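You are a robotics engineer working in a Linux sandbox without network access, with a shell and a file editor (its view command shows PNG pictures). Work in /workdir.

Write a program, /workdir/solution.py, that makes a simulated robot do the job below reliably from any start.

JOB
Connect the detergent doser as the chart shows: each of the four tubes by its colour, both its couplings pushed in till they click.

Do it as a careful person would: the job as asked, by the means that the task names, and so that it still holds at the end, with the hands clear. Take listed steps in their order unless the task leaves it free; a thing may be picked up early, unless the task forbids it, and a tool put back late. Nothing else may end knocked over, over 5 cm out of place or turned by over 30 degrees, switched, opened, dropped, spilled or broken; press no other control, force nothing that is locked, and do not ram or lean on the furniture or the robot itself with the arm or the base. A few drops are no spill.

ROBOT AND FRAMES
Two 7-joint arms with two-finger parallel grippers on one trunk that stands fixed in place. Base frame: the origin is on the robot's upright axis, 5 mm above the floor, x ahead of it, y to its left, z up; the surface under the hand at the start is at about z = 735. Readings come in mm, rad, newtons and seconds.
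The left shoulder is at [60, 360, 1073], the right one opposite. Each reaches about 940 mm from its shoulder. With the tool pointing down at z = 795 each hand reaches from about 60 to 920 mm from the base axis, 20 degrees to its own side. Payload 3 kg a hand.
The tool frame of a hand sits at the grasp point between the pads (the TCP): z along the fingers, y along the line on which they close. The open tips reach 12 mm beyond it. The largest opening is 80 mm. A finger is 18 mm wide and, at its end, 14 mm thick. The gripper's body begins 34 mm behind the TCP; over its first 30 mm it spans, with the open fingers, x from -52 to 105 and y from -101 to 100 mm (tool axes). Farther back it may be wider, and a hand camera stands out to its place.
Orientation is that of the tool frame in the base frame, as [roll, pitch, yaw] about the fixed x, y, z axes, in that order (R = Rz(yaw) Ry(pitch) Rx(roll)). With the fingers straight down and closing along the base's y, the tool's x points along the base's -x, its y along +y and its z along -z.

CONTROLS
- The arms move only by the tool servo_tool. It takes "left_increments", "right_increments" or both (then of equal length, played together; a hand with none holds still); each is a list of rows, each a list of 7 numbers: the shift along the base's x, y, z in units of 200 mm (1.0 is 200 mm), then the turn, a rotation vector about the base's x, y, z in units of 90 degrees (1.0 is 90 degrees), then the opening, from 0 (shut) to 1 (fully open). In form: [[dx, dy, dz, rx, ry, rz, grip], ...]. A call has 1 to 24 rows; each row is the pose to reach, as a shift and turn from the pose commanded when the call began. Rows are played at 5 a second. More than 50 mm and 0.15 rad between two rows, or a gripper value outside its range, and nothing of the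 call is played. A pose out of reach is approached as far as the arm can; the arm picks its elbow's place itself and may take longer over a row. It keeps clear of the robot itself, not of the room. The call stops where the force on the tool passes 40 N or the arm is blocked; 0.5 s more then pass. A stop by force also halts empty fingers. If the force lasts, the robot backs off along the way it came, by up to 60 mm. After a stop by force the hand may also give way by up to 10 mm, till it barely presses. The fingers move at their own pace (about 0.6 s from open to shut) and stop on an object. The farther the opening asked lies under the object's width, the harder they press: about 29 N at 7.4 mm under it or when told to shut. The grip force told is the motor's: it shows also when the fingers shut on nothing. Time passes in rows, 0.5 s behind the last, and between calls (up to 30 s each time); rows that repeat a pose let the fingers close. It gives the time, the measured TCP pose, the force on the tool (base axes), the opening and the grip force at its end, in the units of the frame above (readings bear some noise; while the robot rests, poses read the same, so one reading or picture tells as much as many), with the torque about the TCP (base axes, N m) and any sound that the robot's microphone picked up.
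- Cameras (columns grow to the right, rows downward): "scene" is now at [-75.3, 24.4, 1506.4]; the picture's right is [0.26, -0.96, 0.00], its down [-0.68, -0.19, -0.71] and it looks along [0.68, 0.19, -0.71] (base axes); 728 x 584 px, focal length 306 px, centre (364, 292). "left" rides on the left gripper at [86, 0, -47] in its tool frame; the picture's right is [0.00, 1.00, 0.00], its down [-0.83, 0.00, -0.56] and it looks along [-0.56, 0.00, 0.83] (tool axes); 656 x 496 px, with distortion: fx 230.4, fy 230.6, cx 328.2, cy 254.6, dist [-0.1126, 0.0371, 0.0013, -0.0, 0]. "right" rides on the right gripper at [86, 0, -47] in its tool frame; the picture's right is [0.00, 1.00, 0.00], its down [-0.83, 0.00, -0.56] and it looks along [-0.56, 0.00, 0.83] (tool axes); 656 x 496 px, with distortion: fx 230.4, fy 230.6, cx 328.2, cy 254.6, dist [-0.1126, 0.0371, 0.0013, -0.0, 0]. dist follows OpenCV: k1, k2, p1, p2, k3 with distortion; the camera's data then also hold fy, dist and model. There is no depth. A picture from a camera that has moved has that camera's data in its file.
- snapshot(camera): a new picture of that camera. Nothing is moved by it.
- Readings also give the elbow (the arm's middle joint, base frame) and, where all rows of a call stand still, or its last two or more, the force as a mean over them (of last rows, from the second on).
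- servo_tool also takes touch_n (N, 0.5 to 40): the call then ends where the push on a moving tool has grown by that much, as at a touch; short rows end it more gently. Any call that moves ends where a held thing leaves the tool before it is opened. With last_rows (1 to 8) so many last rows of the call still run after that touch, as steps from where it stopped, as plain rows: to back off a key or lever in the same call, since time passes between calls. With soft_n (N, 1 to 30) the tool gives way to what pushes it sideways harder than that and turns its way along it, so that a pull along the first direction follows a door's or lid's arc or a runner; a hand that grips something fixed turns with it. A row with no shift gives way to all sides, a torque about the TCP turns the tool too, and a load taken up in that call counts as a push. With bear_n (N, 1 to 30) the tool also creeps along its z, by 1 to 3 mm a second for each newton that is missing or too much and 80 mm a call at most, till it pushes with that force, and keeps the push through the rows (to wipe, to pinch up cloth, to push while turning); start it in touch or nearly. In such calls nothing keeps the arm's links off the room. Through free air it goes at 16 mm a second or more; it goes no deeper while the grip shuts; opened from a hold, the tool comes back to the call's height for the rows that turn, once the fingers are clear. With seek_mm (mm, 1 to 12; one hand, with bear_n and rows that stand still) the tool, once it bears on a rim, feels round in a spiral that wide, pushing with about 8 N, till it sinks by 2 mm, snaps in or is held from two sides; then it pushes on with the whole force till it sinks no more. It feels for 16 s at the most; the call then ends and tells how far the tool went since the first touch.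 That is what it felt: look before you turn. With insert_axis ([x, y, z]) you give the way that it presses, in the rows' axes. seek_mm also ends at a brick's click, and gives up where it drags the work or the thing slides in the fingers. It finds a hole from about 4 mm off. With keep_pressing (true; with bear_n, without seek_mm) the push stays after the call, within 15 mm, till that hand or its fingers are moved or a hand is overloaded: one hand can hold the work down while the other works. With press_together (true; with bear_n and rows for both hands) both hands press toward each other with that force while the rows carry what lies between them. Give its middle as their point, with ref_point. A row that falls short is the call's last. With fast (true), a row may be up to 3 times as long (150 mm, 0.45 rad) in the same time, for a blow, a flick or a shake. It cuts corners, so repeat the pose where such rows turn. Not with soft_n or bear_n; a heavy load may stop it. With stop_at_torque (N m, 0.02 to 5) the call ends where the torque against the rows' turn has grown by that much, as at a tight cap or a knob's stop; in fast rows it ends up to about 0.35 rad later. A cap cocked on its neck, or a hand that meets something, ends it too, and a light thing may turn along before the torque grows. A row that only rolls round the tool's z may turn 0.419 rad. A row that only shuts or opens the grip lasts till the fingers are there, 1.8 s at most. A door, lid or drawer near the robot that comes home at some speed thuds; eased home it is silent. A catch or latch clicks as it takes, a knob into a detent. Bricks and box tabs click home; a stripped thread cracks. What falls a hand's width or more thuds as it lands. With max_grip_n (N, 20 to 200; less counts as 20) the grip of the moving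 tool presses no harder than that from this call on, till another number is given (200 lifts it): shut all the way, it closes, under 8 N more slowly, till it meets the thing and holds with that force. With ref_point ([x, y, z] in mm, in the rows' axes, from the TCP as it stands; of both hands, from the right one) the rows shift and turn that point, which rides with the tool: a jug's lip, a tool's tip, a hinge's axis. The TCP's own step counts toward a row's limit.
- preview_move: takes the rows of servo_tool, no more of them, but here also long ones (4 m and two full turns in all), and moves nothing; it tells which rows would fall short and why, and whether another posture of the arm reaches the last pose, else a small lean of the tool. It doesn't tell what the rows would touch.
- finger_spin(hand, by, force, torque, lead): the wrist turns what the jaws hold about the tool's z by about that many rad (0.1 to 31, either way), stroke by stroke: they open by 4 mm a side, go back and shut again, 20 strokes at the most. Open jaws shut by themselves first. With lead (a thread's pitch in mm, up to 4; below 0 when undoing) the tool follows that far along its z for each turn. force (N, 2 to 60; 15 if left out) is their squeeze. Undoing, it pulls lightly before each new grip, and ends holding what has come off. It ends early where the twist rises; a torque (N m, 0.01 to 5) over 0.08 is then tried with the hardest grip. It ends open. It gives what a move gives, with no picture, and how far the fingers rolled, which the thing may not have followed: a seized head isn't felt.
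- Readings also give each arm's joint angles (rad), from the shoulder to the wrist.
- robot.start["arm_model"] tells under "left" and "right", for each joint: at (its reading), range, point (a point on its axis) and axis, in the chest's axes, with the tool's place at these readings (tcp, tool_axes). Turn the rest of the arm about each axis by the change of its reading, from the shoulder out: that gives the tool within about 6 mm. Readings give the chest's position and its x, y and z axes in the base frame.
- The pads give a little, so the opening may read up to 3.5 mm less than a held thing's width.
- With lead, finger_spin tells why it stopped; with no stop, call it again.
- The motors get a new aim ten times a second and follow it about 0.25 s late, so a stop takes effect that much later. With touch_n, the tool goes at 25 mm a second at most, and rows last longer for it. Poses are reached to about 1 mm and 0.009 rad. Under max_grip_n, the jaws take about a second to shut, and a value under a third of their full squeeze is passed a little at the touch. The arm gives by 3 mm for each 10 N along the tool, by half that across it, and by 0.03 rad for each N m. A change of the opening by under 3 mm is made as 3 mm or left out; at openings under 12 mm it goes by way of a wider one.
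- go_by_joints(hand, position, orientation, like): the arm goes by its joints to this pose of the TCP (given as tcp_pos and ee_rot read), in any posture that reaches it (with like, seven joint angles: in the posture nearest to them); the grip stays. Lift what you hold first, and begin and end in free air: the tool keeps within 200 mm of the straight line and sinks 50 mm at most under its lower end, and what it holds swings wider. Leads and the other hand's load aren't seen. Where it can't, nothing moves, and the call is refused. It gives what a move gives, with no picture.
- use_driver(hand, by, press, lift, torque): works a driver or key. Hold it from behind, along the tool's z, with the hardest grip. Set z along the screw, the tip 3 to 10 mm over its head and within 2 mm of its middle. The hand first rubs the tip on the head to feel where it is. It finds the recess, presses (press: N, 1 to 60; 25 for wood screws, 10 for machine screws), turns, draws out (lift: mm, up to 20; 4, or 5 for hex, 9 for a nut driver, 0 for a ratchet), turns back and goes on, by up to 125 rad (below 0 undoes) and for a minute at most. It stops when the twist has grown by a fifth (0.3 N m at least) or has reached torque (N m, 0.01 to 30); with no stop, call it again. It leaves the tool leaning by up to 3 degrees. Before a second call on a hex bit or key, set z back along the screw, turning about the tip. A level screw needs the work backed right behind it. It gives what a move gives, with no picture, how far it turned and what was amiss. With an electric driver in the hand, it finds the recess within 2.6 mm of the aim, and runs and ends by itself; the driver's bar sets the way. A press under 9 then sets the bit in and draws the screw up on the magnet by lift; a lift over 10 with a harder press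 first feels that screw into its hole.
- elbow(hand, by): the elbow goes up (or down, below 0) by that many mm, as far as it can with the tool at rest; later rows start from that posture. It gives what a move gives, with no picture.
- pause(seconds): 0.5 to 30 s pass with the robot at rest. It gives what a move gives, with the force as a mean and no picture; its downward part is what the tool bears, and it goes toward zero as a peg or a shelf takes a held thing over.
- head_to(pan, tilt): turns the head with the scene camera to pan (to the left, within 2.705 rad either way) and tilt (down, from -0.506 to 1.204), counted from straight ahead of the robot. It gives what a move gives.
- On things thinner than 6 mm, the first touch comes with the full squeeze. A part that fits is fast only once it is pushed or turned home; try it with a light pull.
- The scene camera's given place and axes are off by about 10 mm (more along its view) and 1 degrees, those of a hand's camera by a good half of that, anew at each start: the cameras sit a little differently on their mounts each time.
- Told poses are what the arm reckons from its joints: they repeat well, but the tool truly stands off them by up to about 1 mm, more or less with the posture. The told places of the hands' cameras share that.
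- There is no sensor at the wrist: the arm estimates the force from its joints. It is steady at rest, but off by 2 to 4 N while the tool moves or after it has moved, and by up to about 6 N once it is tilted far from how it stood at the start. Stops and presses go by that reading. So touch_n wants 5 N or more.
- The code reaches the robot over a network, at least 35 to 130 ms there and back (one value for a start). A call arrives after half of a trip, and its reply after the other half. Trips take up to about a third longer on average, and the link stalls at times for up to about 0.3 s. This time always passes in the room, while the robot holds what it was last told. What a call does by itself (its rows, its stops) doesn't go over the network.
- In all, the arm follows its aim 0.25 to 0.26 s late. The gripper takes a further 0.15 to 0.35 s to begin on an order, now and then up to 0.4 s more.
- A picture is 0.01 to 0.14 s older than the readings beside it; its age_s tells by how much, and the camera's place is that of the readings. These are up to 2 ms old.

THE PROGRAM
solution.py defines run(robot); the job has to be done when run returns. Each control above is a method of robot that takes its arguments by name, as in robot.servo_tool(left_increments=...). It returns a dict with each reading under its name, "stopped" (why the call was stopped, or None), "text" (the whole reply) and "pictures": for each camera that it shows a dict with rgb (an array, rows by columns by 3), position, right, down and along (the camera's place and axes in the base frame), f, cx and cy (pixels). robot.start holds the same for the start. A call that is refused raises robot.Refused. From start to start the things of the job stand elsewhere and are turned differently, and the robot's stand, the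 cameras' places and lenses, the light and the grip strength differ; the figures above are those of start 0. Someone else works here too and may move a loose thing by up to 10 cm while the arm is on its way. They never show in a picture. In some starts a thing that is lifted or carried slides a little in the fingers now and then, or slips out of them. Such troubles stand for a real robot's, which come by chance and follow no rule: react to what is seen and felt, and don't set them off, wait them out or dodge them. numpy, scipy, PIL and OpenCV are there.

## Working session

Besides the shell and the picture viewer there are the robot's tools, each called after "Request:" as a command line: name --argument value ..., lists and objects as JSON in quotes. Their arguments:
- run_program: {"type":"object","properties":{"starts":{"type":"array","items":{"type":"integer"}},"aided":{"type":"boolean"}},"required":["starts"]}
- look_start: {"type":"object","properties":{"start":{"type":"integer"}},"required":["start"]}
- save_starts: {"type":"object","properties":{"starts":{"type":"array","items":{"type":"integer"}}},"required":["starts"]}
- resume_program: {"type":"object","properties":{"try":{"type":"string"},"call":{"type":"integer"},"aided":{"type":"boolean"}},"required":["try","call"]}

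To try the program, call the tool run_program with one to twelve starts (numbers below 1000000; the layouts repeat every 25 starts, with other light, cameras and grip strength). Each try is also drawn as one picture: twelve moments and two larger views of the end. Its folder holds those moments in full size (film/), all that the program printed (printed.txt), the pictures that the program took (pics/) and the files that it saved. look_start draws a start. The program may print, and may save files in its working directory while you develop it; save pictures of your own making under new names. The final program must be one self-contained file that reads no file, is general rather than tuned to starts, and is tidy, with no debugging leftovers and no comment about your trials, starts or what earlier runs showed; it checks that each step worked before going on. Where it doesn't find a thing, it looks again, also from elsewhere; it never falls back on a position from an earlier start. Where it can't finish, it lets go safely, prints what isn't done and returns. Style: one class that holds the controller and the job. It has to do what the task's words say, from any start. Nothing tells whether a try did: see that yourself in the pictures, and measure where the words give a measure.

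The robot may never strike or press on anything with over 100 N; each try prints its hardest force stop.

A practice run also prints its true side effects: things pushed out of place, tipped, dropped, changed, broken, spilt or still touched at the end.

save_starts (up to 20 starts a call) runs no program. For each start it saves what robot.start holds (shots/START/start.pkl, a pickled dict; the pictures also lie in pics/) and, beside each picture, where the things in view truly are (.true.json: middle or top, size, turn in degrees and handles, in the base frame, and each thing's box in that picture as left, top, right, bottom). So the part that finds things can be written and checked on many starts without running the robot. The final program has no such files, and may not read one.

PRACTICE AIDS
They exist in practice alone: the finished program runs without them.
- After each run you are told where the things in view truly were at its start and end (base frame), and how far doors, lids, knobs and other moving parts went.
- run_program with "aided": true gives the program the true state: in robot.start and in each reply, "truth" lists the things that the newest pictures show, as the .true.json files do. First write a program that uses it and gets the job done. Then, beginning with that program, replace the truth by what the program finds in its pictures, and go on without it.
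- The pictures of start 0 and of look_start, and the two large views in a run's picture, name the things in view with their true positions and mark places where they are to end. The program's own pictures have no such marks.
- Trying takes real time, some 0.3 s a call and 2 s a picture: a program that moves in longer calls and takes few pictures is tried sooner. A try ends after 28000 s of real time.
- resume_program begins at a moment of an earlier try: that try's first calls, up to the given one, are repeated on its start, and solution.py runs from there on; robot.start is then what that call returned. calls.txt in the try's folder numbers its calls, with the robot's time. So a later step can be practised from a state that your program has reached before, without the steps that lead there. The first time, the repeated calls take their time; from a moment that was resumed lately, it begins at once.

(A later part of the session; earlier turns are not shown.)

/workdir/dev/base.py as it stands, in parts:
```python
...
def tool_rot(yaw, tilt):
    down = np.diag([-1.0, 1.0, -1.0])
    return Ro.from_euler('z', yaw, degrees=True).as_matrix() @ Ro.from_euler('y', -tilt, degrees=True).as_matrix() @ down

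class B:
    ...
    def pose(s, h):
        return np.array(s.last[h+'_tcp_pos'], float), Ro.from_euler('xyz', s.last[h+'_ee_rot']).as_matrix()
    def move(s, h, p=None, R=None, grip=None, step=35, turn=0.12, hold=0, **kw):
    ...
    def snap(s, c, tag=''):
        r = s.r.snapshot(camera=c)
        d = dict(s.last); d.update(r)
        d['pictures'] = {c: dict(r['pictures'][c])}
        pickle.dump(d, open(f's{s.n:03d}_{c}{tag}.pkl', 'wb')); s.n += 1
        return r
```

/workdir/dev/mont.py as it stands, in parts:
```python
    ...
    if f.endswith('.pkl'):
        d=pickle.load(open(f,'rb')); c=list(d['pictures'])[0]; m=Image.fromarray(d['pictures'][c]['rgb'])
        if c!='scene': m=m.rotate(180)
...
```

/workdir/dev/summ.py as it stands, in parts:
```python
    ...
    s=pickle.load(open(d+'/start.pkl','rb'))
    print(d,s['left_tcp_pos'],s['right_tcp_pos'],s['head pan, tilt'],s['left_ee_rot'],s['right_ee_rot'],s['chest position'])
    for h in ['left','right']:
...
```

View /workdir/pics/a.png

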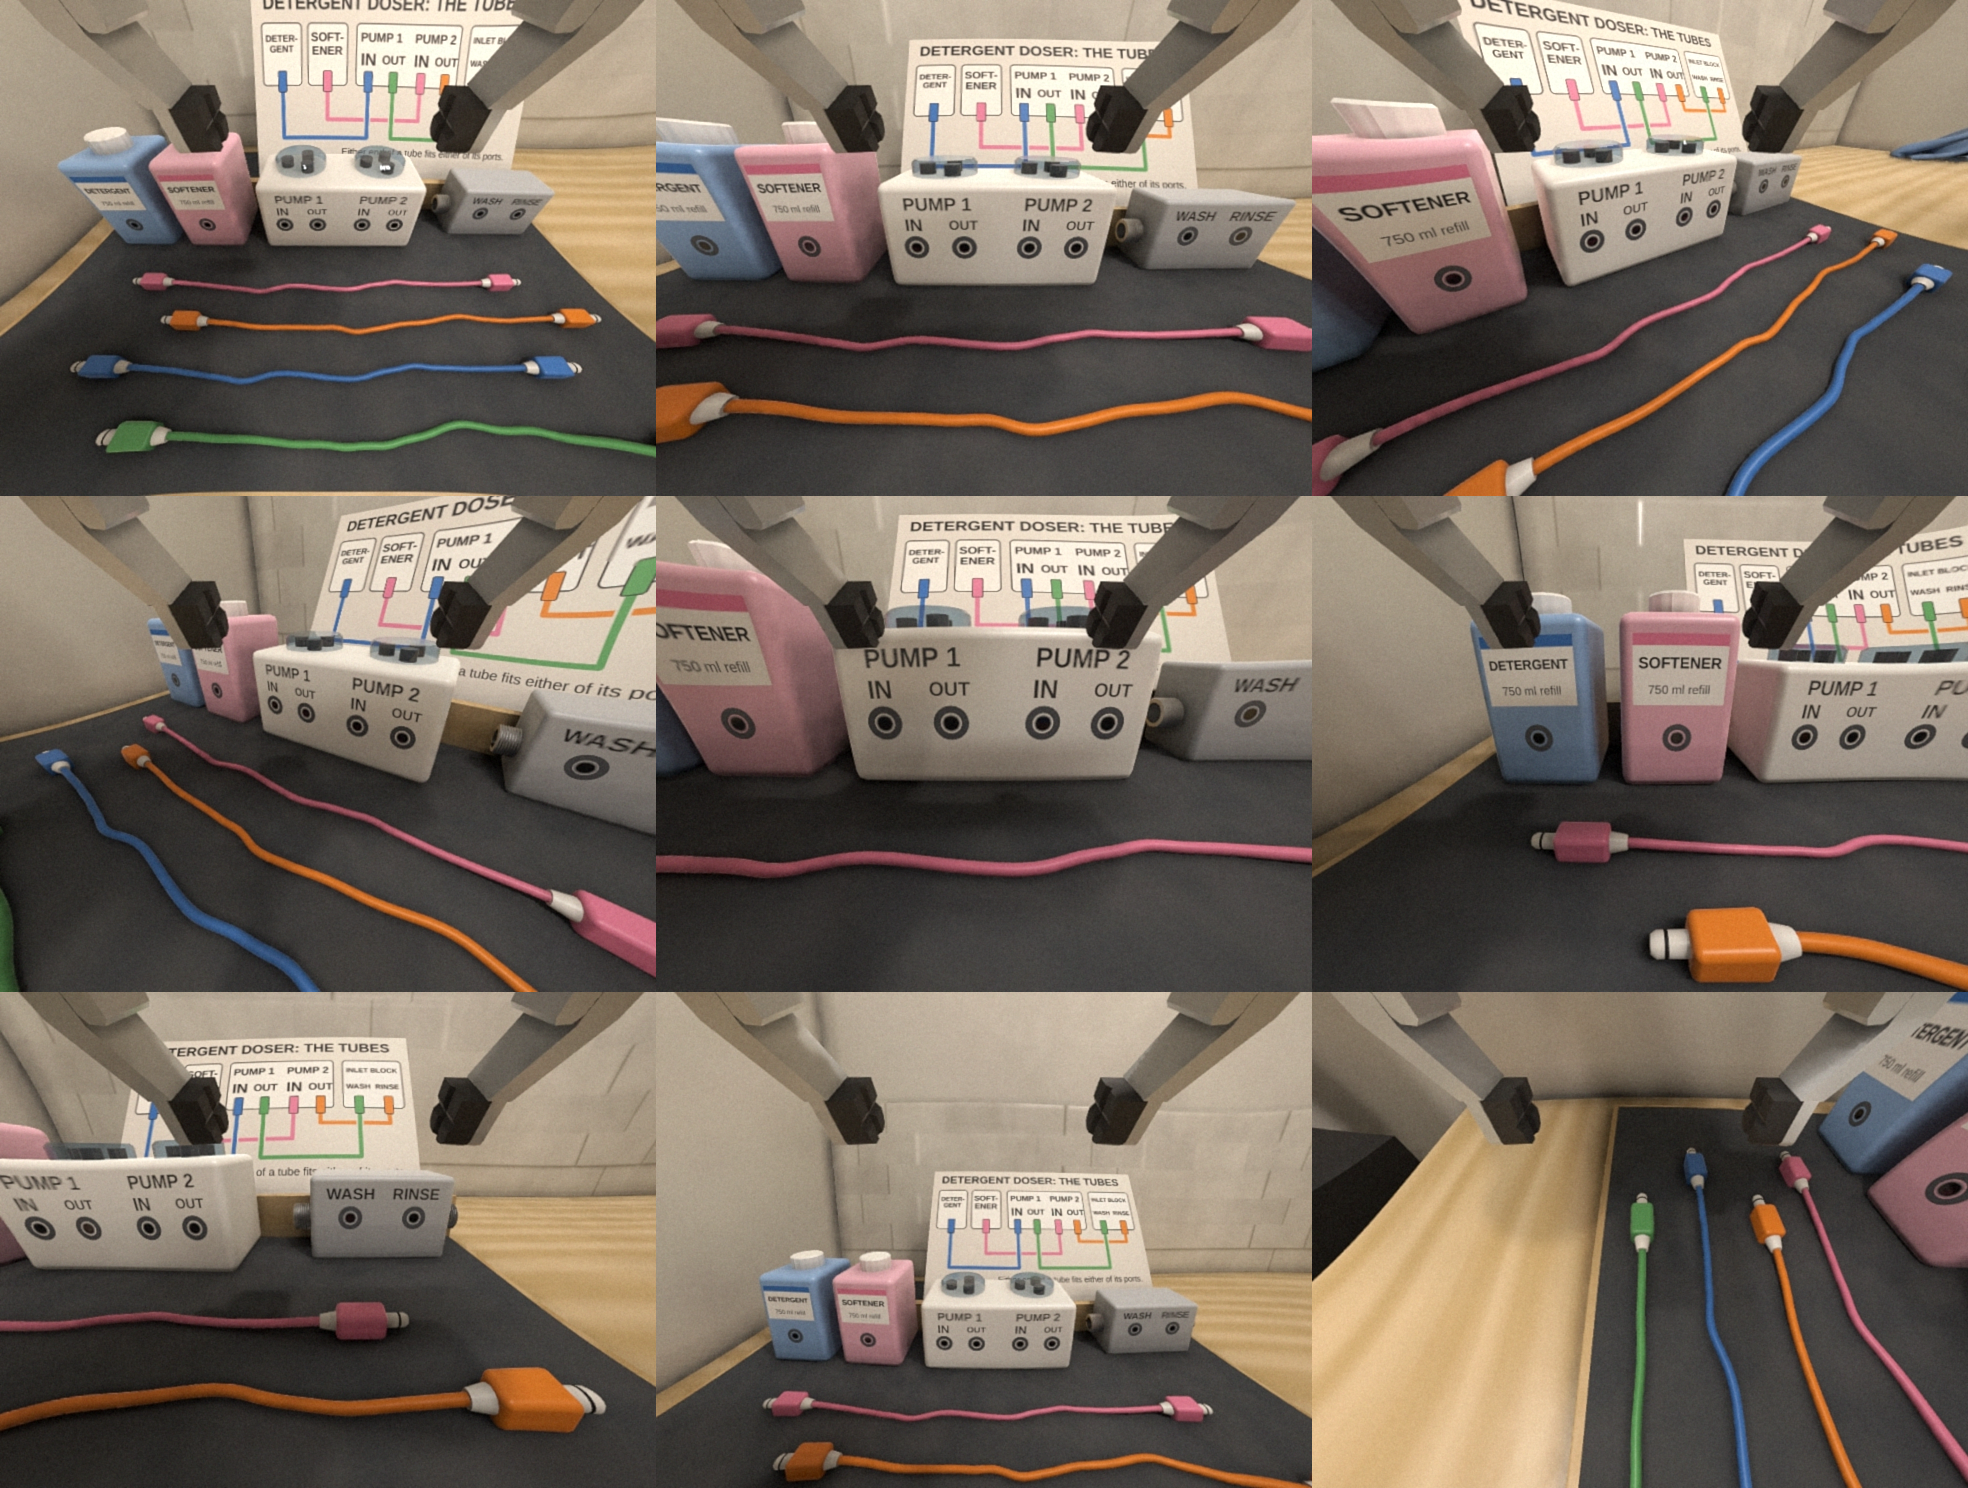

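View /workdir/pics/b.png

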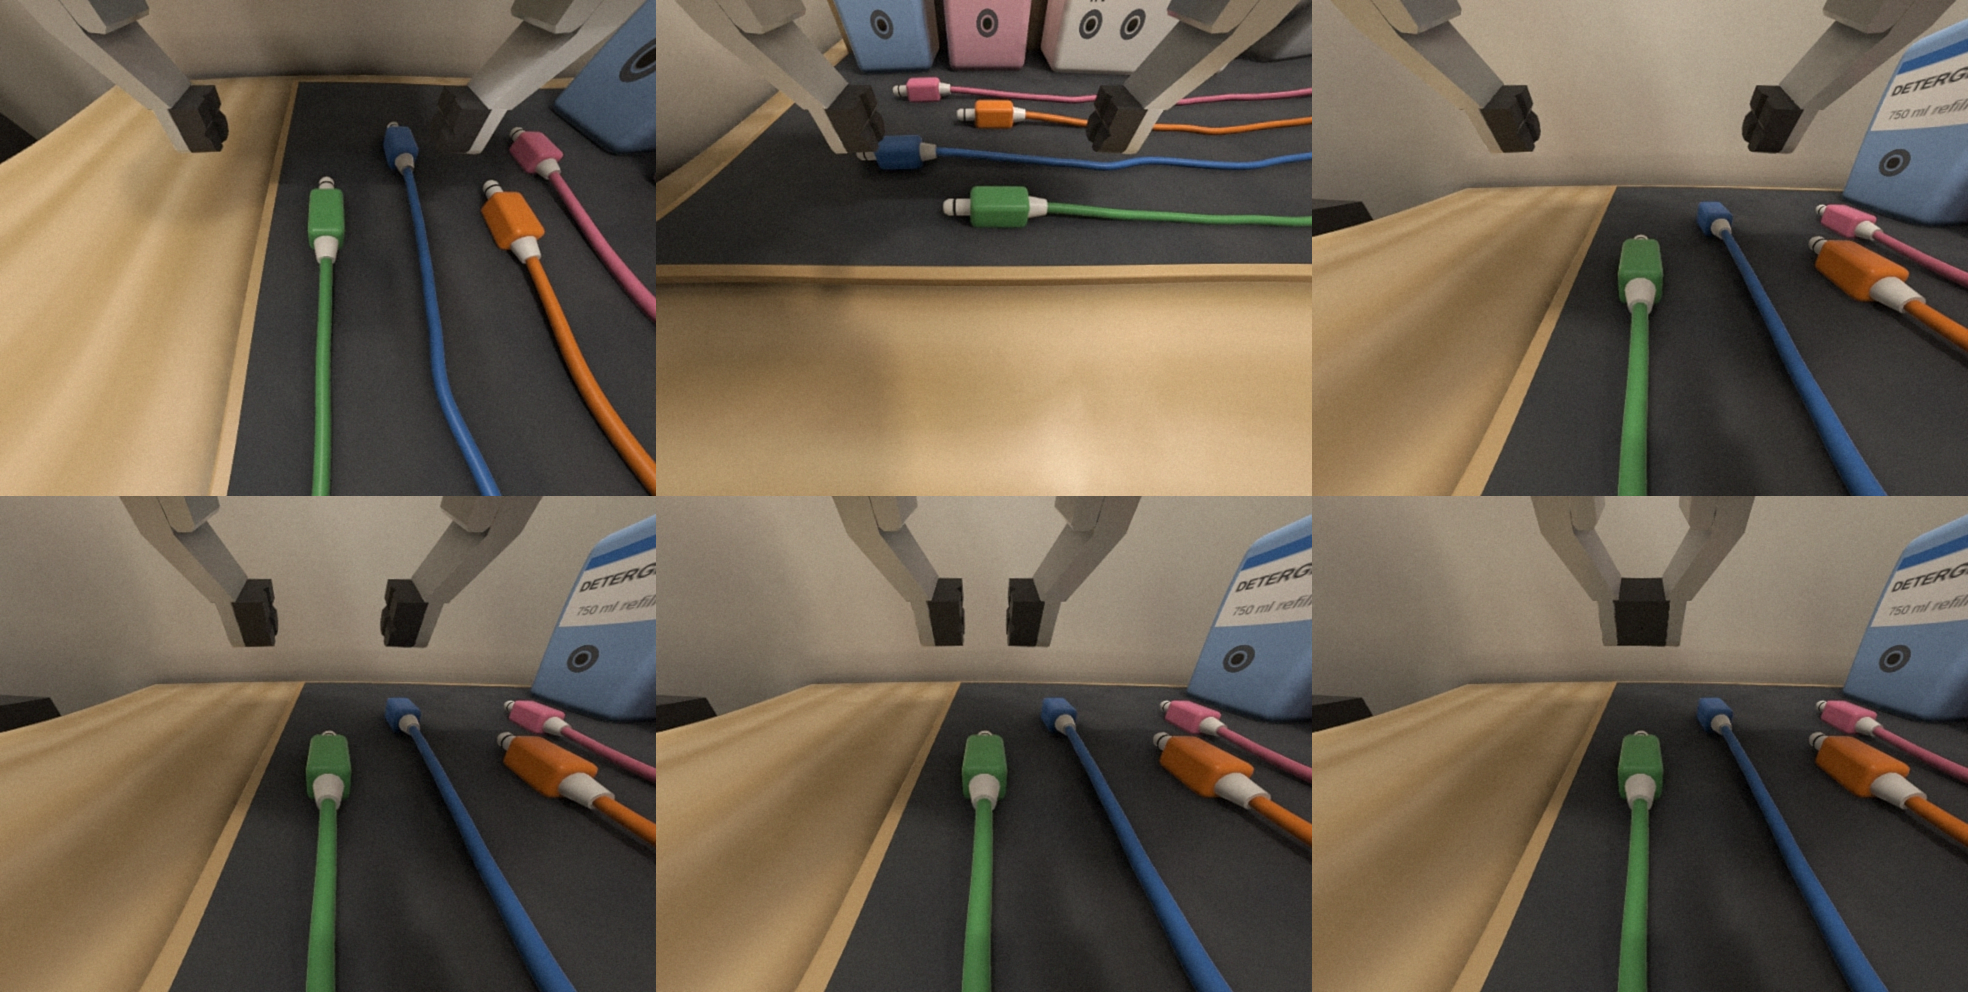

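```bash
cd /workdir; cat > dev/cam.py <<'E'
import pickle, numpy as np, cv2
from scipy.spatial.transform import Rotation as Ro
np.set_printoptions(suppress=True, precision=2, linewidth=160)
class V:
    def __init__(s,f,corr=None):
        d=pickle.load(open(f,'rb')); s.d=d; c=list(d['pictures'])[0]; p=d['pictures'][c]; s.c=c
        s.rgb=p['rgb']; s.K=np.array([[p['f'],0,p['cx']],[0,p.get('fy',p['f']),p['cy']],[0,0,1]]); s.dist=np.array(p.get('dist',np.zeros(5)),float)
        R=np.array([p['right'],p['down'],p['along']]).T; s.R0=Ro.from_matrix(R).as_matrix(); s.p0=np.array(p['position'],float)
        if c!='scene':
            s.tp=np.array(d[c+'_tcp_pos']); s.tR=Ro.from_euler('xyz',d[c+'_ee_rot']).as_matrix()
        s.set(np.zeros(6) if corr is None else corr)
    def set(s,x):
        s.R=s.R0@Ro.from_rotvec(x[3:6]).as_matrix(); s.p=s.p0+s.R0@x[:3]
    def proj(s,P):
        P=np.asarray(P,float); q=(P-s.p)@s.R; x=q[...,0]/q[...,2]; y=q[...,1]/q[...,2]; r2=x*x+y*y; k1,k2,p1,p2,k3=s.dist
        g=1+k1*r2+k2*r2*r2+k3*r2**3
        xd=x*g+2*p1*x*y+p2*(r2+2*x*x); yd=y*g+p1*(r2+2*y*y)+2*p2*x*y
        return np.stack([s.K[0,0]*xd+s.K[0,2],s.K[1,1]*yd+s.K[1,2]],-1)
    def ray(s,uv):
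        uv=np.asarray(uv,float); n=cv2.undistortPointsIter(uv.reshape(-1,1,2),s.K,s.dist,None,None,(3,50,1e-9)).reshape(-1,2)
        r=np.c_[n,np.ones(len(n))]@s.R.T
        return r.reshape(uv.shape[:-1]+(3,))
    def hit(s,uv,p,n):
        r=s.ray(uv); return s.p+r*(((np.array(p)-s.p)@n)/(r@n))[...,None]
    def rect(s,o,a,b,ra,rb,res):
        A,Bb=np.meshgrid(np.arange(ra[0],ra[1]+1e-6,res),np.arange(rb[0],rb[1]+1e-6,res))
        uv=s.proj(np.array(o)+A[...,None]*np.array(a)+Bb[...,None]*np.array(b)).astype(np.float32)
        return cv2.remap(s.rgb,uv[...,0],uv[...,1],cv2.INTER_CUBIC)
def grid(im,ra,rb,res,st=10):
    im=im.copy(); o=im.copy()
    for a in np.arange(np.ceil(ra[0]/st)*st,ra[1],st):
        x=int(round((a-ra[0])/res)); cv2.line(o,(x,0),(x,im.shape[0]),(0,255,255),1)
    for b in np.arange(np.ceil(rb[0]/st)*st,rb[1],st):
        y=int(round((b-rb[0])/res)); cv2.line(o,(0,y),(im.shape[1],y),(0,255,255),1)
    im=cv2.addWeighted(im,.7,o,.3,0)
    for a in np.arange(np.ceil(ra[0]/st)*st,ra[1],st): cv2.putText(im,str(int(a)),(int((a-ra[0])/res),12),0,.4,(255,0,0))
    for b in np.arange(np.ceil(rb[0]/st)*st,rb[1],st): cv2.putText(im,str(int(b)),(0,int((b-rb[0])/res)),0,.4,(255,0,0))
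    return im
def save(f,im): cv2.imwrite(f,im[...,::-1] if im.ndim==3 else im)
E
cat > dev/cal0.py <<'E'
import sys; sys.path.insert(0,'dev')
from cam import *
from scipy.optimize import least_squares
vs=[V(f'runs/002_start0/s{i:03d}_left.pkl') for i in (4,5,6,7,8,9,10,11,14,15)]
a=np.radians(5); U=np.array([np.cos(a),np.sin(a),0]); W=np.array([-np.sin(a),np.cos(a),0]); Z=np.array([0,0,1.])
O=np.array([728,243,744.])
P=np.array([O+U*u+W*v+Z*38 for u,v in [(-42.5,265),(-42.5,165),(-42.5,68),(-42.5,28),(-42.5,-28),(-42.5,-68),(-17.5,-195),(-17.5,-245)]])
res=.25
yy,xx=np.mgrid[-52:53,-52:53]*res; rr=np.hypot(xx,yy)
T=cv2.GaussianBlur((rr>10).astype(np.float32),(0,0),2); M=((rr>7.5)&(rr<13)).astype(np.float32)
x=np.zeros(6)
for it,s in enumerate((14,6,4)):
    obs=[]
    for i,v in enumerate(vs):
        v.set(x)
        for j,p in enumerate(P):
            uv=v.proj(p)
            if not(20<uv[0]<636 and 20<uv[1]<476) or (p-v.p)@v.R[:,2]<30: continue
            im=v.rect(p,W,Z,(-13-s,13+s),(-13-s,13+s),res).astype(np.float32).mean(2)
            c=cv2.matchTemplate(im,T,cv2.TM_CCOEFF_NORMED,mask=M); c=np.nan_to_num(c,posinf=0,neginf=0); k=np.unravel_index(c.argmax(),c.shape)
            if c.max()>.85: obs.append((i,j,v.proj(p+W*(k[1]*res-s)+Z*(k[0]*res-s))))
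    def f(y):
        for v in vs: v.set(y[:6])
        Q=y[6:].reshape(-1,3)
        return np.concatenate([vs[i].proj(Q[j])-uv for i,j,uv in obs])
    r=least_squares(f,np.r_[x,P.ravel()],loss='soft_l1',x_scale='jac'); x=r.x[:6]; P=r.x[6:].reshape(-1,3)
    print(len(obs),np.sqrt(np.mean(r.fun**2)),x[:3],np.degrees(x[3:]))
print((P-O)@np.array([U,W,Z]).T)
for i in range(len(vs)): print(i,np.array([r.fun[2*k:2*k+2] for k,o in enumerate(obs) if o[0]==i]).ravel())
np.save('dev/x0.npy',x)
v=V('runs/002_start0/s001_right.pkl'); d=v.d
R=Ro.from_euler('xyz',d['left_ee_rot']).as_matrix(); p=np.array(d['left_tcp_pos'])
ra,rb=(-80,130),(-150,30)
save('pics/a.png',grid(v.rect(p,R[:,0],R[:,2],ra,rb,.2),ra,rb,.2))
E
python3 dev/cal0.py
```

```text
28 0.2297298375335081 [ 2.99 -1.13 12.89] [ 0.03  0.04 -0.13]
55 0.39544034287689 [ 1.54 -0.91 12.44] [ 0.06  0.24 -0.15]
55 0.39013267327978357 [ 1.53 -1.   12.48] [ 0.06  0.25 -0.15]
[[   -43.92    264.92     41.48]
 [   -43.67    165.2      41.28]
 [   -43.13     67.63     40.98]
 [   -43.01     27.72     40.95]
 [   -42.65    -26.26     40.84]
 [   -42.36    -66.34     40.52]
 [   -16.51   -192.16     40.11]
 [ -3712.82 -12437.14  44484.81]]
0 [-0.52 -0.42 -0.44 -0.49 -0.25 -0.18 -0.19 -0.01 -0.38  0.05 -0.22  0.03 -0.56  0.44]
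1 [ 0.16  0.24  0.11  0.2  -0.   -0.07  0.05 -0.02  0.36  0.05  0.29 -0.03  0.46  0.03]
2 [ 0.23 -0.5   0.59 -0.24  0.51 -0.17  0.63 -0.13  0.71 -0.21  0.61  0.19]
3 [0.51 0.44 0.42 0.25 0.36 0.27 0.26 0.3  0.31 0.15 0.23 0.05 0.17 0.09]
4 [-0.19  1.06 -0.66  0.7  -0.73  0.39 -0.76  0.47 -0.41  0.3  -0.38  0.05]
5 [ 0.74 -0.31 -0.01 -0.37 -0.14 -0.68 -0.03 -0.91  0.1  -0.83]
6 [ 0.21 -0.1   0.32 -0.04  0.23 -0.26  0.05 -0.38  0.16 -0.81]
7 [-0.38  0.66 -0.5   0.42 -0.4   0.28 -0.4   0.31 -0.41  0.36 -0.46  0.16 -0.55  0.15]
8 [-0.27 -0.37  0.   -0.37  0.32 -0.05  0.31  0.04]
9 [-0.27  0.06]
```

View /workdir/pics/a.png

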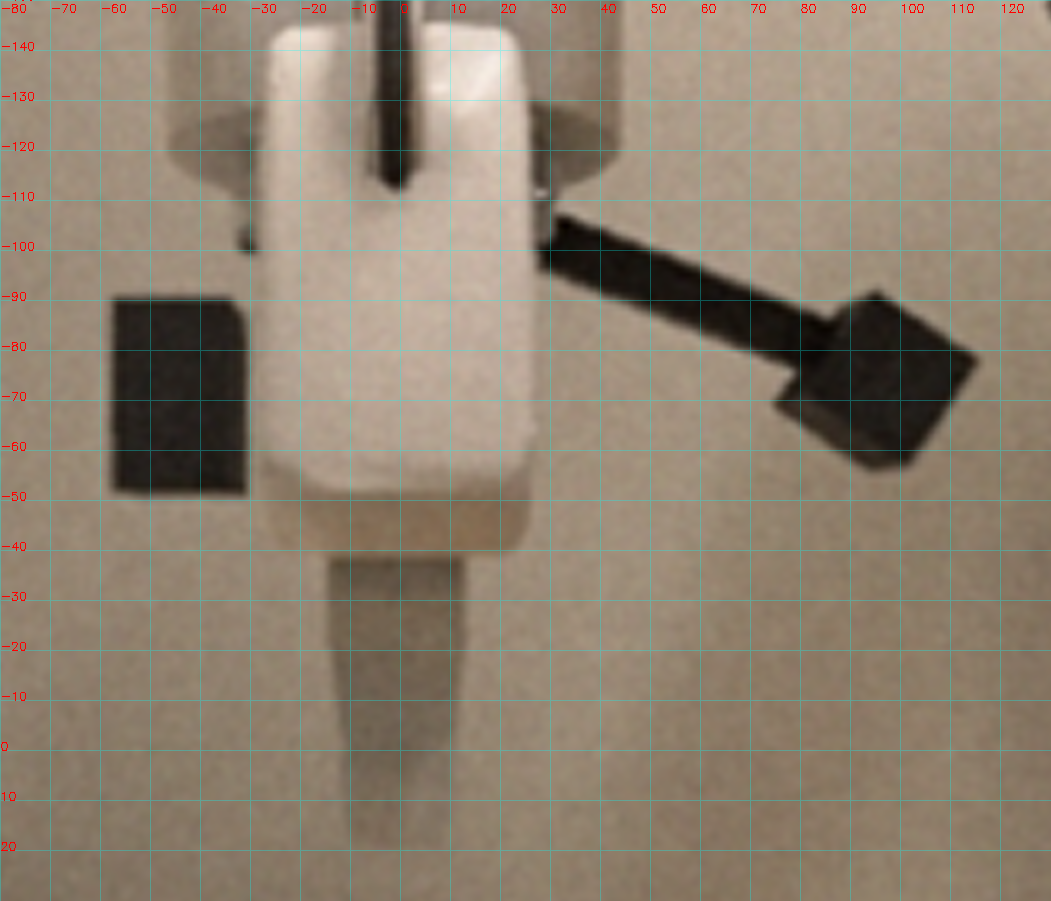

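```bash
cd /workdir; cat > dev/cal1.py <<'E'
exec(open('dev/cal0.py').read().split("x=np.zeros(6)")[0])
P=np.array([O+U*u+W*v+Z*40.5 for u,v in [(-42.5,265),(-42.5,165),(-42.5,67),(-42.5,27),(-42.5,-27),(-42.5,-67),(-17.5,-193),(-17.5,-247)]])
x=np.load('dev/x0.npy'); s=4
obs=[]
for i,v in enumerate(vs):
    v.set(x)
    for j,p in enumerate(P):
        uv=v.proj(p)
        if not(20<uv[0]<636 and 20<uv[1]<476) or (p-v.p)@v.R[:,2]<30: continue
        im=v.rect(p,W,Z,(-13-s,13+s),(-13-s,13+s),res).astype(np.float32).mean(2)
        c=cv2.matchTemplate(im,T,cv2.TM_CCOEFF_NORMED,mask=M); c=np.nan_to_num(c,posinf=0,neginf=0); k=np.unravel_index(c.argmax(),c.shape)
        if c.max()>.8: obs.append((i,j,v.proj(p+W*(k[1]*res-s)+Z*(k[0]*res-s))))
K0=vs[0].K.copy(); d0=vs[0].dist.copy()
for ni in (0,1,3,5):
    def f(y):
        e=np.zeros(5); e[:ni]=y[30:]
        for v in vs:
            v.set(y[:6]); v.K=K0+[[e[0],0,e[1]],[0,e[0],e[2]],[0,0,0]]; v.dist=d0+[e[3],e[4],0,0,0]
        Q=y[6:30].reshape(-1,3)
        return np.concatenate([vs[i].proj(Q[j])-uv for i,j,uv in obs])
    r=least_squares(f,np.r_[x,P.ravel(),np.zeros(ni)],x_scale='jac')
    print(len(obs),np.sqrt(np.mean(r.fun**2)),r.x[:3],np.degrees(r.x[3:6]),r.x[30:].round(4).tolist())
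    print(((r.x[6:30].reshape(-1,3)-O)@np.array([U,W,Z]).T).T)
    if ni==3: keep=r.x
ni=3; f(keep)
v=vs[8]; c=np.array([468,389,752.]); ra,rb=(-40,40),(-20,20)
n=v.p-c; n-=W*(n@W); n/=np.linalg.norm(n)
a1=grid(v.rect(c,W,np.cross(W,n),ra,rb,.1),ra,rb,.1,5)
a2=grid(vs[4].rect(keep[6:30].reshape(-1,3)[3],-W,-Z,ra,rb,.1),ra,rb,.1,5)
ra,rb=(-320,320),(-160,10)
a3=grid(vs[7].rect(O-42.5*U,-W,-Z,ra,rb,.4),ra,rb,.4,20)
save('pics/a.png',np.vstack([np.hstack([a1,a2])[:,:1601],a3]))
E
python3 dev/cal1.py
cat > dev/wall.py <<'E'
import sys,json; sys.path.insert(0,'dev')
from cam import *
ims=[]
for i in range(12):
    d=pickle.load(open(f'shots/{i}/start.pkl','rb')); d['pictures']={'left':d['pictures']['left']}; pickle.dump(d,open('/tmp/t.pkl','wb'))
    v=V('/tmp/t.pkl')
    t=[t for c in ('scene','left','right') for t in json.load(open(f'shots/{i}/pics/000_{c}.true.json'))['things'] if t['name']=='inlet block'][0]
    a=np.radians(t['yaw']+90); U=np.array([np.cos(a),np.sin(a),0]); W=np.array([-np.sin(a),np.cos(a),0])
    O=np.array(t['centre'])-12.5*U+220*W; O[2]=t['foot_top_z'][0]-9
    ra,rb=(-500,-140),(-300,520)
    ims.append(grid(v.rect(O,-W,-U,ra,rb,1.2),ra,rb,1.2,50))
save('pics/b.png',np.vstack([np.hstack(ims[:6]),np.hstack(ims[6:])]))
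E
python3 dev/wall.py
```

```text
60 0.40403381475231265 [ 1.7 -0.8 12.3] [ 0.05  0.21 -0.15] []
[[ -43.9   -43.63  -43.19  -43.06  -42.85  -42.49  -16.77  -17.39]
 [ 264.88  165.22   67.58   27.74  -26.23  -66.28 -192.13 -247.79]
 [  41.69   41.51   41.36   41.28   41.15   40.87   40.47   40.82]]
60 0.40321761220751867 [ 1.69 -0.78 12.1 ] [ 0.05  0.21 -0.15] [0.2309]
[[ -43.87  -43.65  -43.2   -43.06  -42.87  -42.49  -16.77  -17.33]
 [ 264.87  165.21   67.57   27.74  -26.24  -66.29 -192.15 -247.8 ]
 [  41.69   41.53   41.38   41.29   41.18   40.89   40.49   40.81]]
60 0.3963812853183372 [ 1.77 -1.72 12.3 ] [ 0.2   0.21 -0.16] [0.1639, 0.051, -0.9403]
[[ -43.92  -43.66  -43.24  -43.09  -42.92  -42.52  -16.68  -17.36]
 [ 264.95  165.33   67.63   27.78  -26.24  -66.31 -192.3  -247.85]
 [  41.02   40.82   40.68   40.58   40.52   40.23   39.86   40.3 ]]
60 0.3959507574557615 [ 1.75 -1.71 12.45] [ 0.2   0.21 -0.16] [0.1265, 0.044, -0.9639, -0.0004, -0.0]
[[ -43.97  -43.63  -43.23  -43.09  -42.92  -42.47  -16.7   -17.45]
 [ 264.89  165.31   67.6    27.76  -26.25  -66.31 -192.31 -247.82]
 [  41.04   40.8    40.68   40.58   40.52   40.2    39.87   40.34]]
```

View /workdir/pics/a.png

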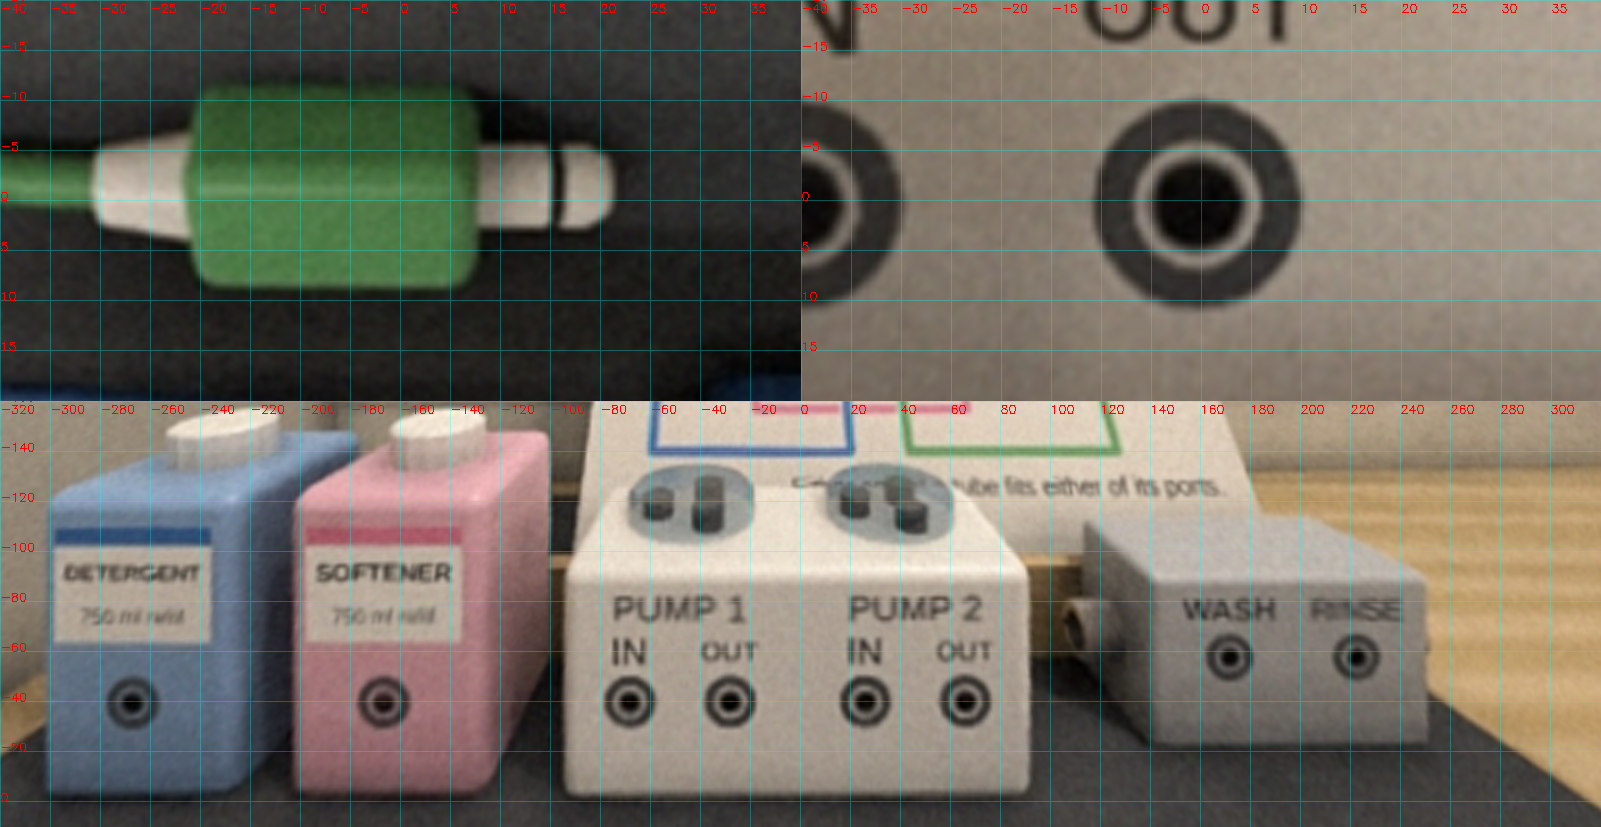

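View /workdir/pics/b.png

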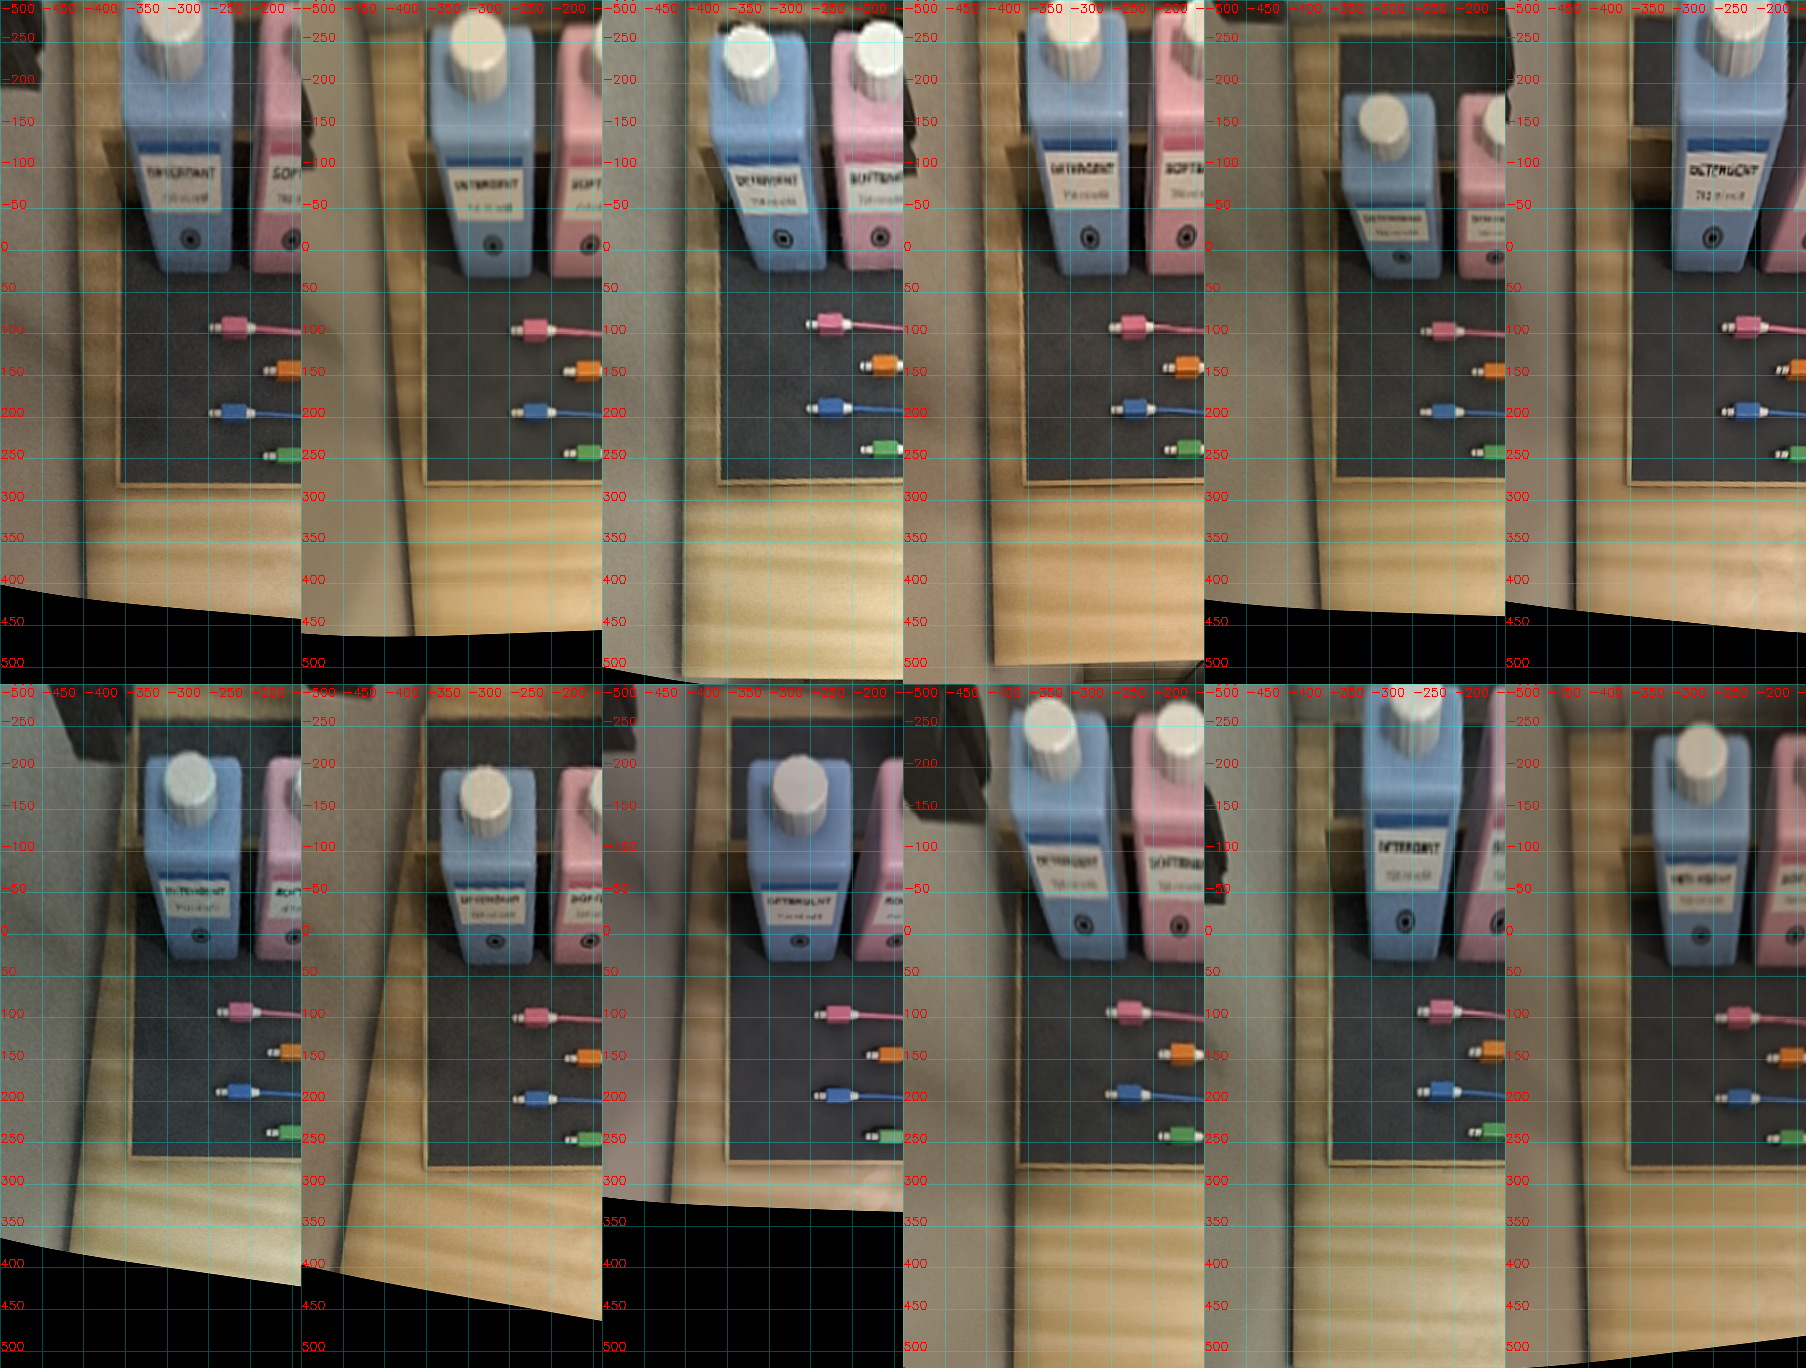

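```bash
cd /workdir; cat >> dev/base.py <<'E'
def rz(a): return Ro.from_euler('z', a, degrees=True).as_matrix()
def rx(a): return Ro.from_euler('x', a, degrees=True).as_matrix()
YAW = 5.24; O = np.array([727.7, 243.5, 744.]); RB = rz(YAW)
def Bp(u, v, w): return O+RB@[u, v, w]
def held(p, yaw, roll=0, tilt=32, back=21, up=8.):
    C = RB@rz(yaw)@rx(roll)
    return Bp(*p)+C@[-back, 0, up], C@tool_rot(0, tilt)
def extra(r):
    print('   ', {k: v for k, v in r.items() if not k.startswith(('left', 'right', 'chest', 'head', 'truth', 'pict', 'text', 'time', 'stopped'))})
E
cat dev/base.py > solution.py; cat >> solution.py <<'E'
def run(robot):
    b = B(robot)
    r = robot.preview_move(left_increments=[[0, -.5, -.5, 0, 0, 1, 1]]); print(r['text'], r.keys())
    r = robot.preview_move(left_increments=[[0, -.5, -.5, 0, 0, 1, 1], [0, -.5, -.5, 0, 0, 1.9, 1], [3, -.5, -.5, 0, 0, 1.9, 1]]); print(r['text'], r.keys())
    b.move('right', Bp(-200, -120, 230), RB@tool_rot(80, 10))
    b.move('left', *held((-199.5, 234.5, 90), 90), grip=0.42); b.snap('left')
    b.move('left', *held((-199.5, 234.5, 8), 90), step=10, hold=2); b.snap('left'); b.snap('right')
    b.move('left', grip=0, hold=2); b.snap('left')
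    b.move('left', *held((-199.5, 234.5, 60), 90), step=15)
    b.move('left', *held((-170, 200, 70), 0), step=15)
    b.move('left', *held((-120, 220, 60), 0, 28), step=15)
    b.move('left', *held((-70, 265, 40.5), 0, 28), step=15, hold=2); b.snap('left'); b.snap('right')
    for u in (18, 12, 9, 6, 4, 2, 0, -2, -4):
        r = b.move('left', *held((-42.5-u, 265, 40.5), 0, 28), step=2, hold=2); extra(r)
    print(r['text'])
    b.snap('left'); b.snap('right')
    b.move('left', *held((-42.5-3, 265, 40.5), 0, 28), step=2, hold=2)
    b.move('left', grip=0.36, hold=2)
    p, R = b.pose('left')
    b.move('left', p-60*R[:, 2]); b.snap('left')
    b.move('left', Bp(-150, 170, 220), RB@tool_rot(0, -10)); b.snap('left')
    b.move('left', Bp(-350, 170, 380), RB@tool_rot(0, 0))
    b.move('right', Bp(-200, -200, 200), RB@tool_rot(0, 0))
    r = b.snap('right')
    c = [t for t in r['truth'] if t['name'] == 'blue coupling']; print(c)
    b.move('right', *held((-199.5, -205.5, 90), -90), grip=0.42); b.snap('right')
E
```

```text
(no output)
```

Request:
run_program --starts '[0]' --aided true

```text
start 0: the program ran to its end; ended at 51 s after 38 calls; force stops 0; side effects: none; picture: runs/003_start0/film.png
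truly, at the start (base frame, mm): green tube middle [486.0, 177.0, 748.0]; green coupling middle [468.0, 389.0, 752.0], turned -92.0 degrees; green coupling middle [504.0, -35.0, 752.0], turned -126.0 degrees; blue tube middle [528.0, 241.0, 748.0]; blue coupling middle [510.0, 453.0, 752.0], turned -104.0 degrees; blue coupling middle [546.0, 29.0, 752.0], turned -101.0 degrees; orange tube middle [580.0, 185.0, 748.0]; orange coupling middle [562.0, 397.0, 752.0], turned -91.0 degrees; orange coupling middle [598.0, -27.0, 752.0], turned -111.0 degrees; pink tube middle [622.0, 249.0, 748.0]; pink coupling middle [604.0, 460.0, 752.0], turned -104.0 degrees; pink coupling middle [640.0, 37.0, 752.0], turned -101.0 degrees; detergent canister middle [706.0, 507.0, 815.0], turned -85.0 degrees; softener canister middle [715.0, 407.0, 815.0], turned -85.0 degrees; inlet block middle [760.0, 25.0, 783.0], turned -85.0 degrees; dosing pump middle [728.0, 243.0, 799.0], turned -85.0 degrees
truly, at the end (base frame, mm): green tube middle [486.0, 177.0, 748.0]; green coupling middle [468.0, 389.0, 752.0], turned 44.0 degrees; green coupling middle [504.0, -35.0, 752.0], turned -165.0 degrees; blue tube middle [541.0, 364.0, 758.0]; blue coupling middle [657.0, 503.0, 786.0], turned 92.0 degrees; blue coupling middle [508.0, 159.0, 752.0], turned 25.0 degrees; orange tube middle [580.0, 185.0, 748.0]; orange coupling middle [562.0, 397.0, 752.0], turned 120.0 degrees; orange coupling middle [598.0, -27.0, 752.0], turned -162.0 degrees; pink tube middle [622.0, 249.0, 748.0]; pink coupling middle [604.0, 461.0, 752.0], turned 54.0 degrees; pink coupling middle [640.0, 37.0, 752.0], turned -165.0 degrees; inlet block middle [760.0, 25.0, 783.0], turned -85.0 degrees; dosing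 pump middle [729.0, 243.0, 799.0], turned -85.0 degrees; doser work board middle [715.0, 257.0, 765.0], turned -85.0 degrees; softener canister middle [715.0, 407.0, 815.0], turned -85.0 degrees

time_s: 35.1
left_tcp_pos: [641.3, 498.0, 792.3]
left_ee_rot: [2.581, 0.482, 2.948]
left_force: [-30.7, -9.4, 6.9]
left_mean force: [-30.89, -9.31, 6.95]
left_wrist_torque: [0.27, -0.37, -0.21]
left_finger_gap: 15.2
left_gripper_force: 29.2
left_joint angles: [-2.51, -0.897, 2.346, 2.299, -0.073, -0.353, 0.232]
left_elbow: [323.2, 240.0, 1225.0]
right_tcp_pos: [538.8, 105.5, 974.7]
right_ee_rot: [-3.141, 0.174, -1.652]
right_force: [0.0, -0.8, 0.3]
right_mean force: [0.06, -0.82, 0.22]
right_wrist_torque: [0.18, 0.14, 0.09]
right_finger_gap: 80.2
right_gripper_force: 0.1
right_joint angles: [0.45, 0.417, 0.33, 1.819, -0.019, 0.798, -0.731]
right_elbow: [228.0, -249.0, 1330.0]
left joints allow a turn about the tool's z of: [5.061, -2.793]
chest position: [-0.8, -0.2, 1073.1]
chest axes: [[1.0, 0.0, 0.0009], [0.0, 1.0, 0.0004], [-0.0009, -0.0004, 1.0]]
head pan, tilt: [0.269, 0.785]
move left [637.62 497.58 791.56] err [3.58 0.52 0.44] [-0.12 -0.22 -0.02] F [-20.5, -5.9, 7.2] gap 15.2 29.4 stop None t 36.7 q [-2.51 -0.9   2.35  2.3  -0.07 -0.37  0.24]
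move left [641.2 498.1 792. ] err [0.  0.  0.1] [0. 0. 0.] F [-1.6, -0.3, -4.0] gap 28.1 0.0 stop None t 39.1 q [-2.51 -0.9   2.34  2.3  -0.07 -0.37  0.24]
move left [611.54 471.51 836.97] err [ 4.76  2.89 -4.37] [-0.11 -0.04  0.35] F [0.9, -2.0, -2.8] gap 28.1 0.0 stop None t 40.1 q [-2.34 -0.78  2.24  2.44 -0.05 -0.33  0.22]
move left [562.8  399.09 964.  ] err [ 0.2  -0.89  0.2 ] [ 0.04 -0.2  -0.05] F [-0.6, -0.9, -1.4] gap 28.1 0.0 stop None t 42.5 q [-2.37 -0.15  2.28  2.21  0.13  1.01 -0.08]
move left [ 363.64  380.82 1124.  ] err [111.96   8.78 -89.8 ] [-0.01  5.41  0.04] F [-0.7, -1.0, 0.0] gap 28.1 0.0 stop stopped in row 5 (left hand): the arm was blocked (forearm on something outside); the commanded pose is now the measured one t 44.2 q [-2.38  0.43  2.35  2.47 -0.33  1.11  0.29]
move right [546.8   26.07 944.  ] err [-0.2   0.53  0.  ] [-0.22  0.15 -0.22] F [0.1, -0.8, 0.8] gap 80.2 0.1 stop None t 47.2 q [ 0.62  0.36  0.06  1.92 -0.03  0.87  0.6 ]
[{'name': 'blue coupling', 'centre': [657.0, 503.0, 786.0], 'size': [16.0, 16.0, 41.0], 'yaw': 92.0, 'tilt': 91, 'foot_top_z': [775.0, 797.0]}, {'name': 'blue coupling', 'centre': [508.0, 159.0, 752.0], 'size': [16.0, 16.0, 41.0], 'yaw': 25.0, 'tilt': 90, 'foot_top_z': [744.0, 760.0]}]
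move right [545.88  41.55 842.  ] err [-0.28  0.35  0.2 ] [0.01 0.18 0.28] F [1.9, -1.0, 0.9] gap 33.8 0.0 stop None t 50.7 q [ 1.49  1.01 -0.89  1.54  0.3   1.24  2.07]
```

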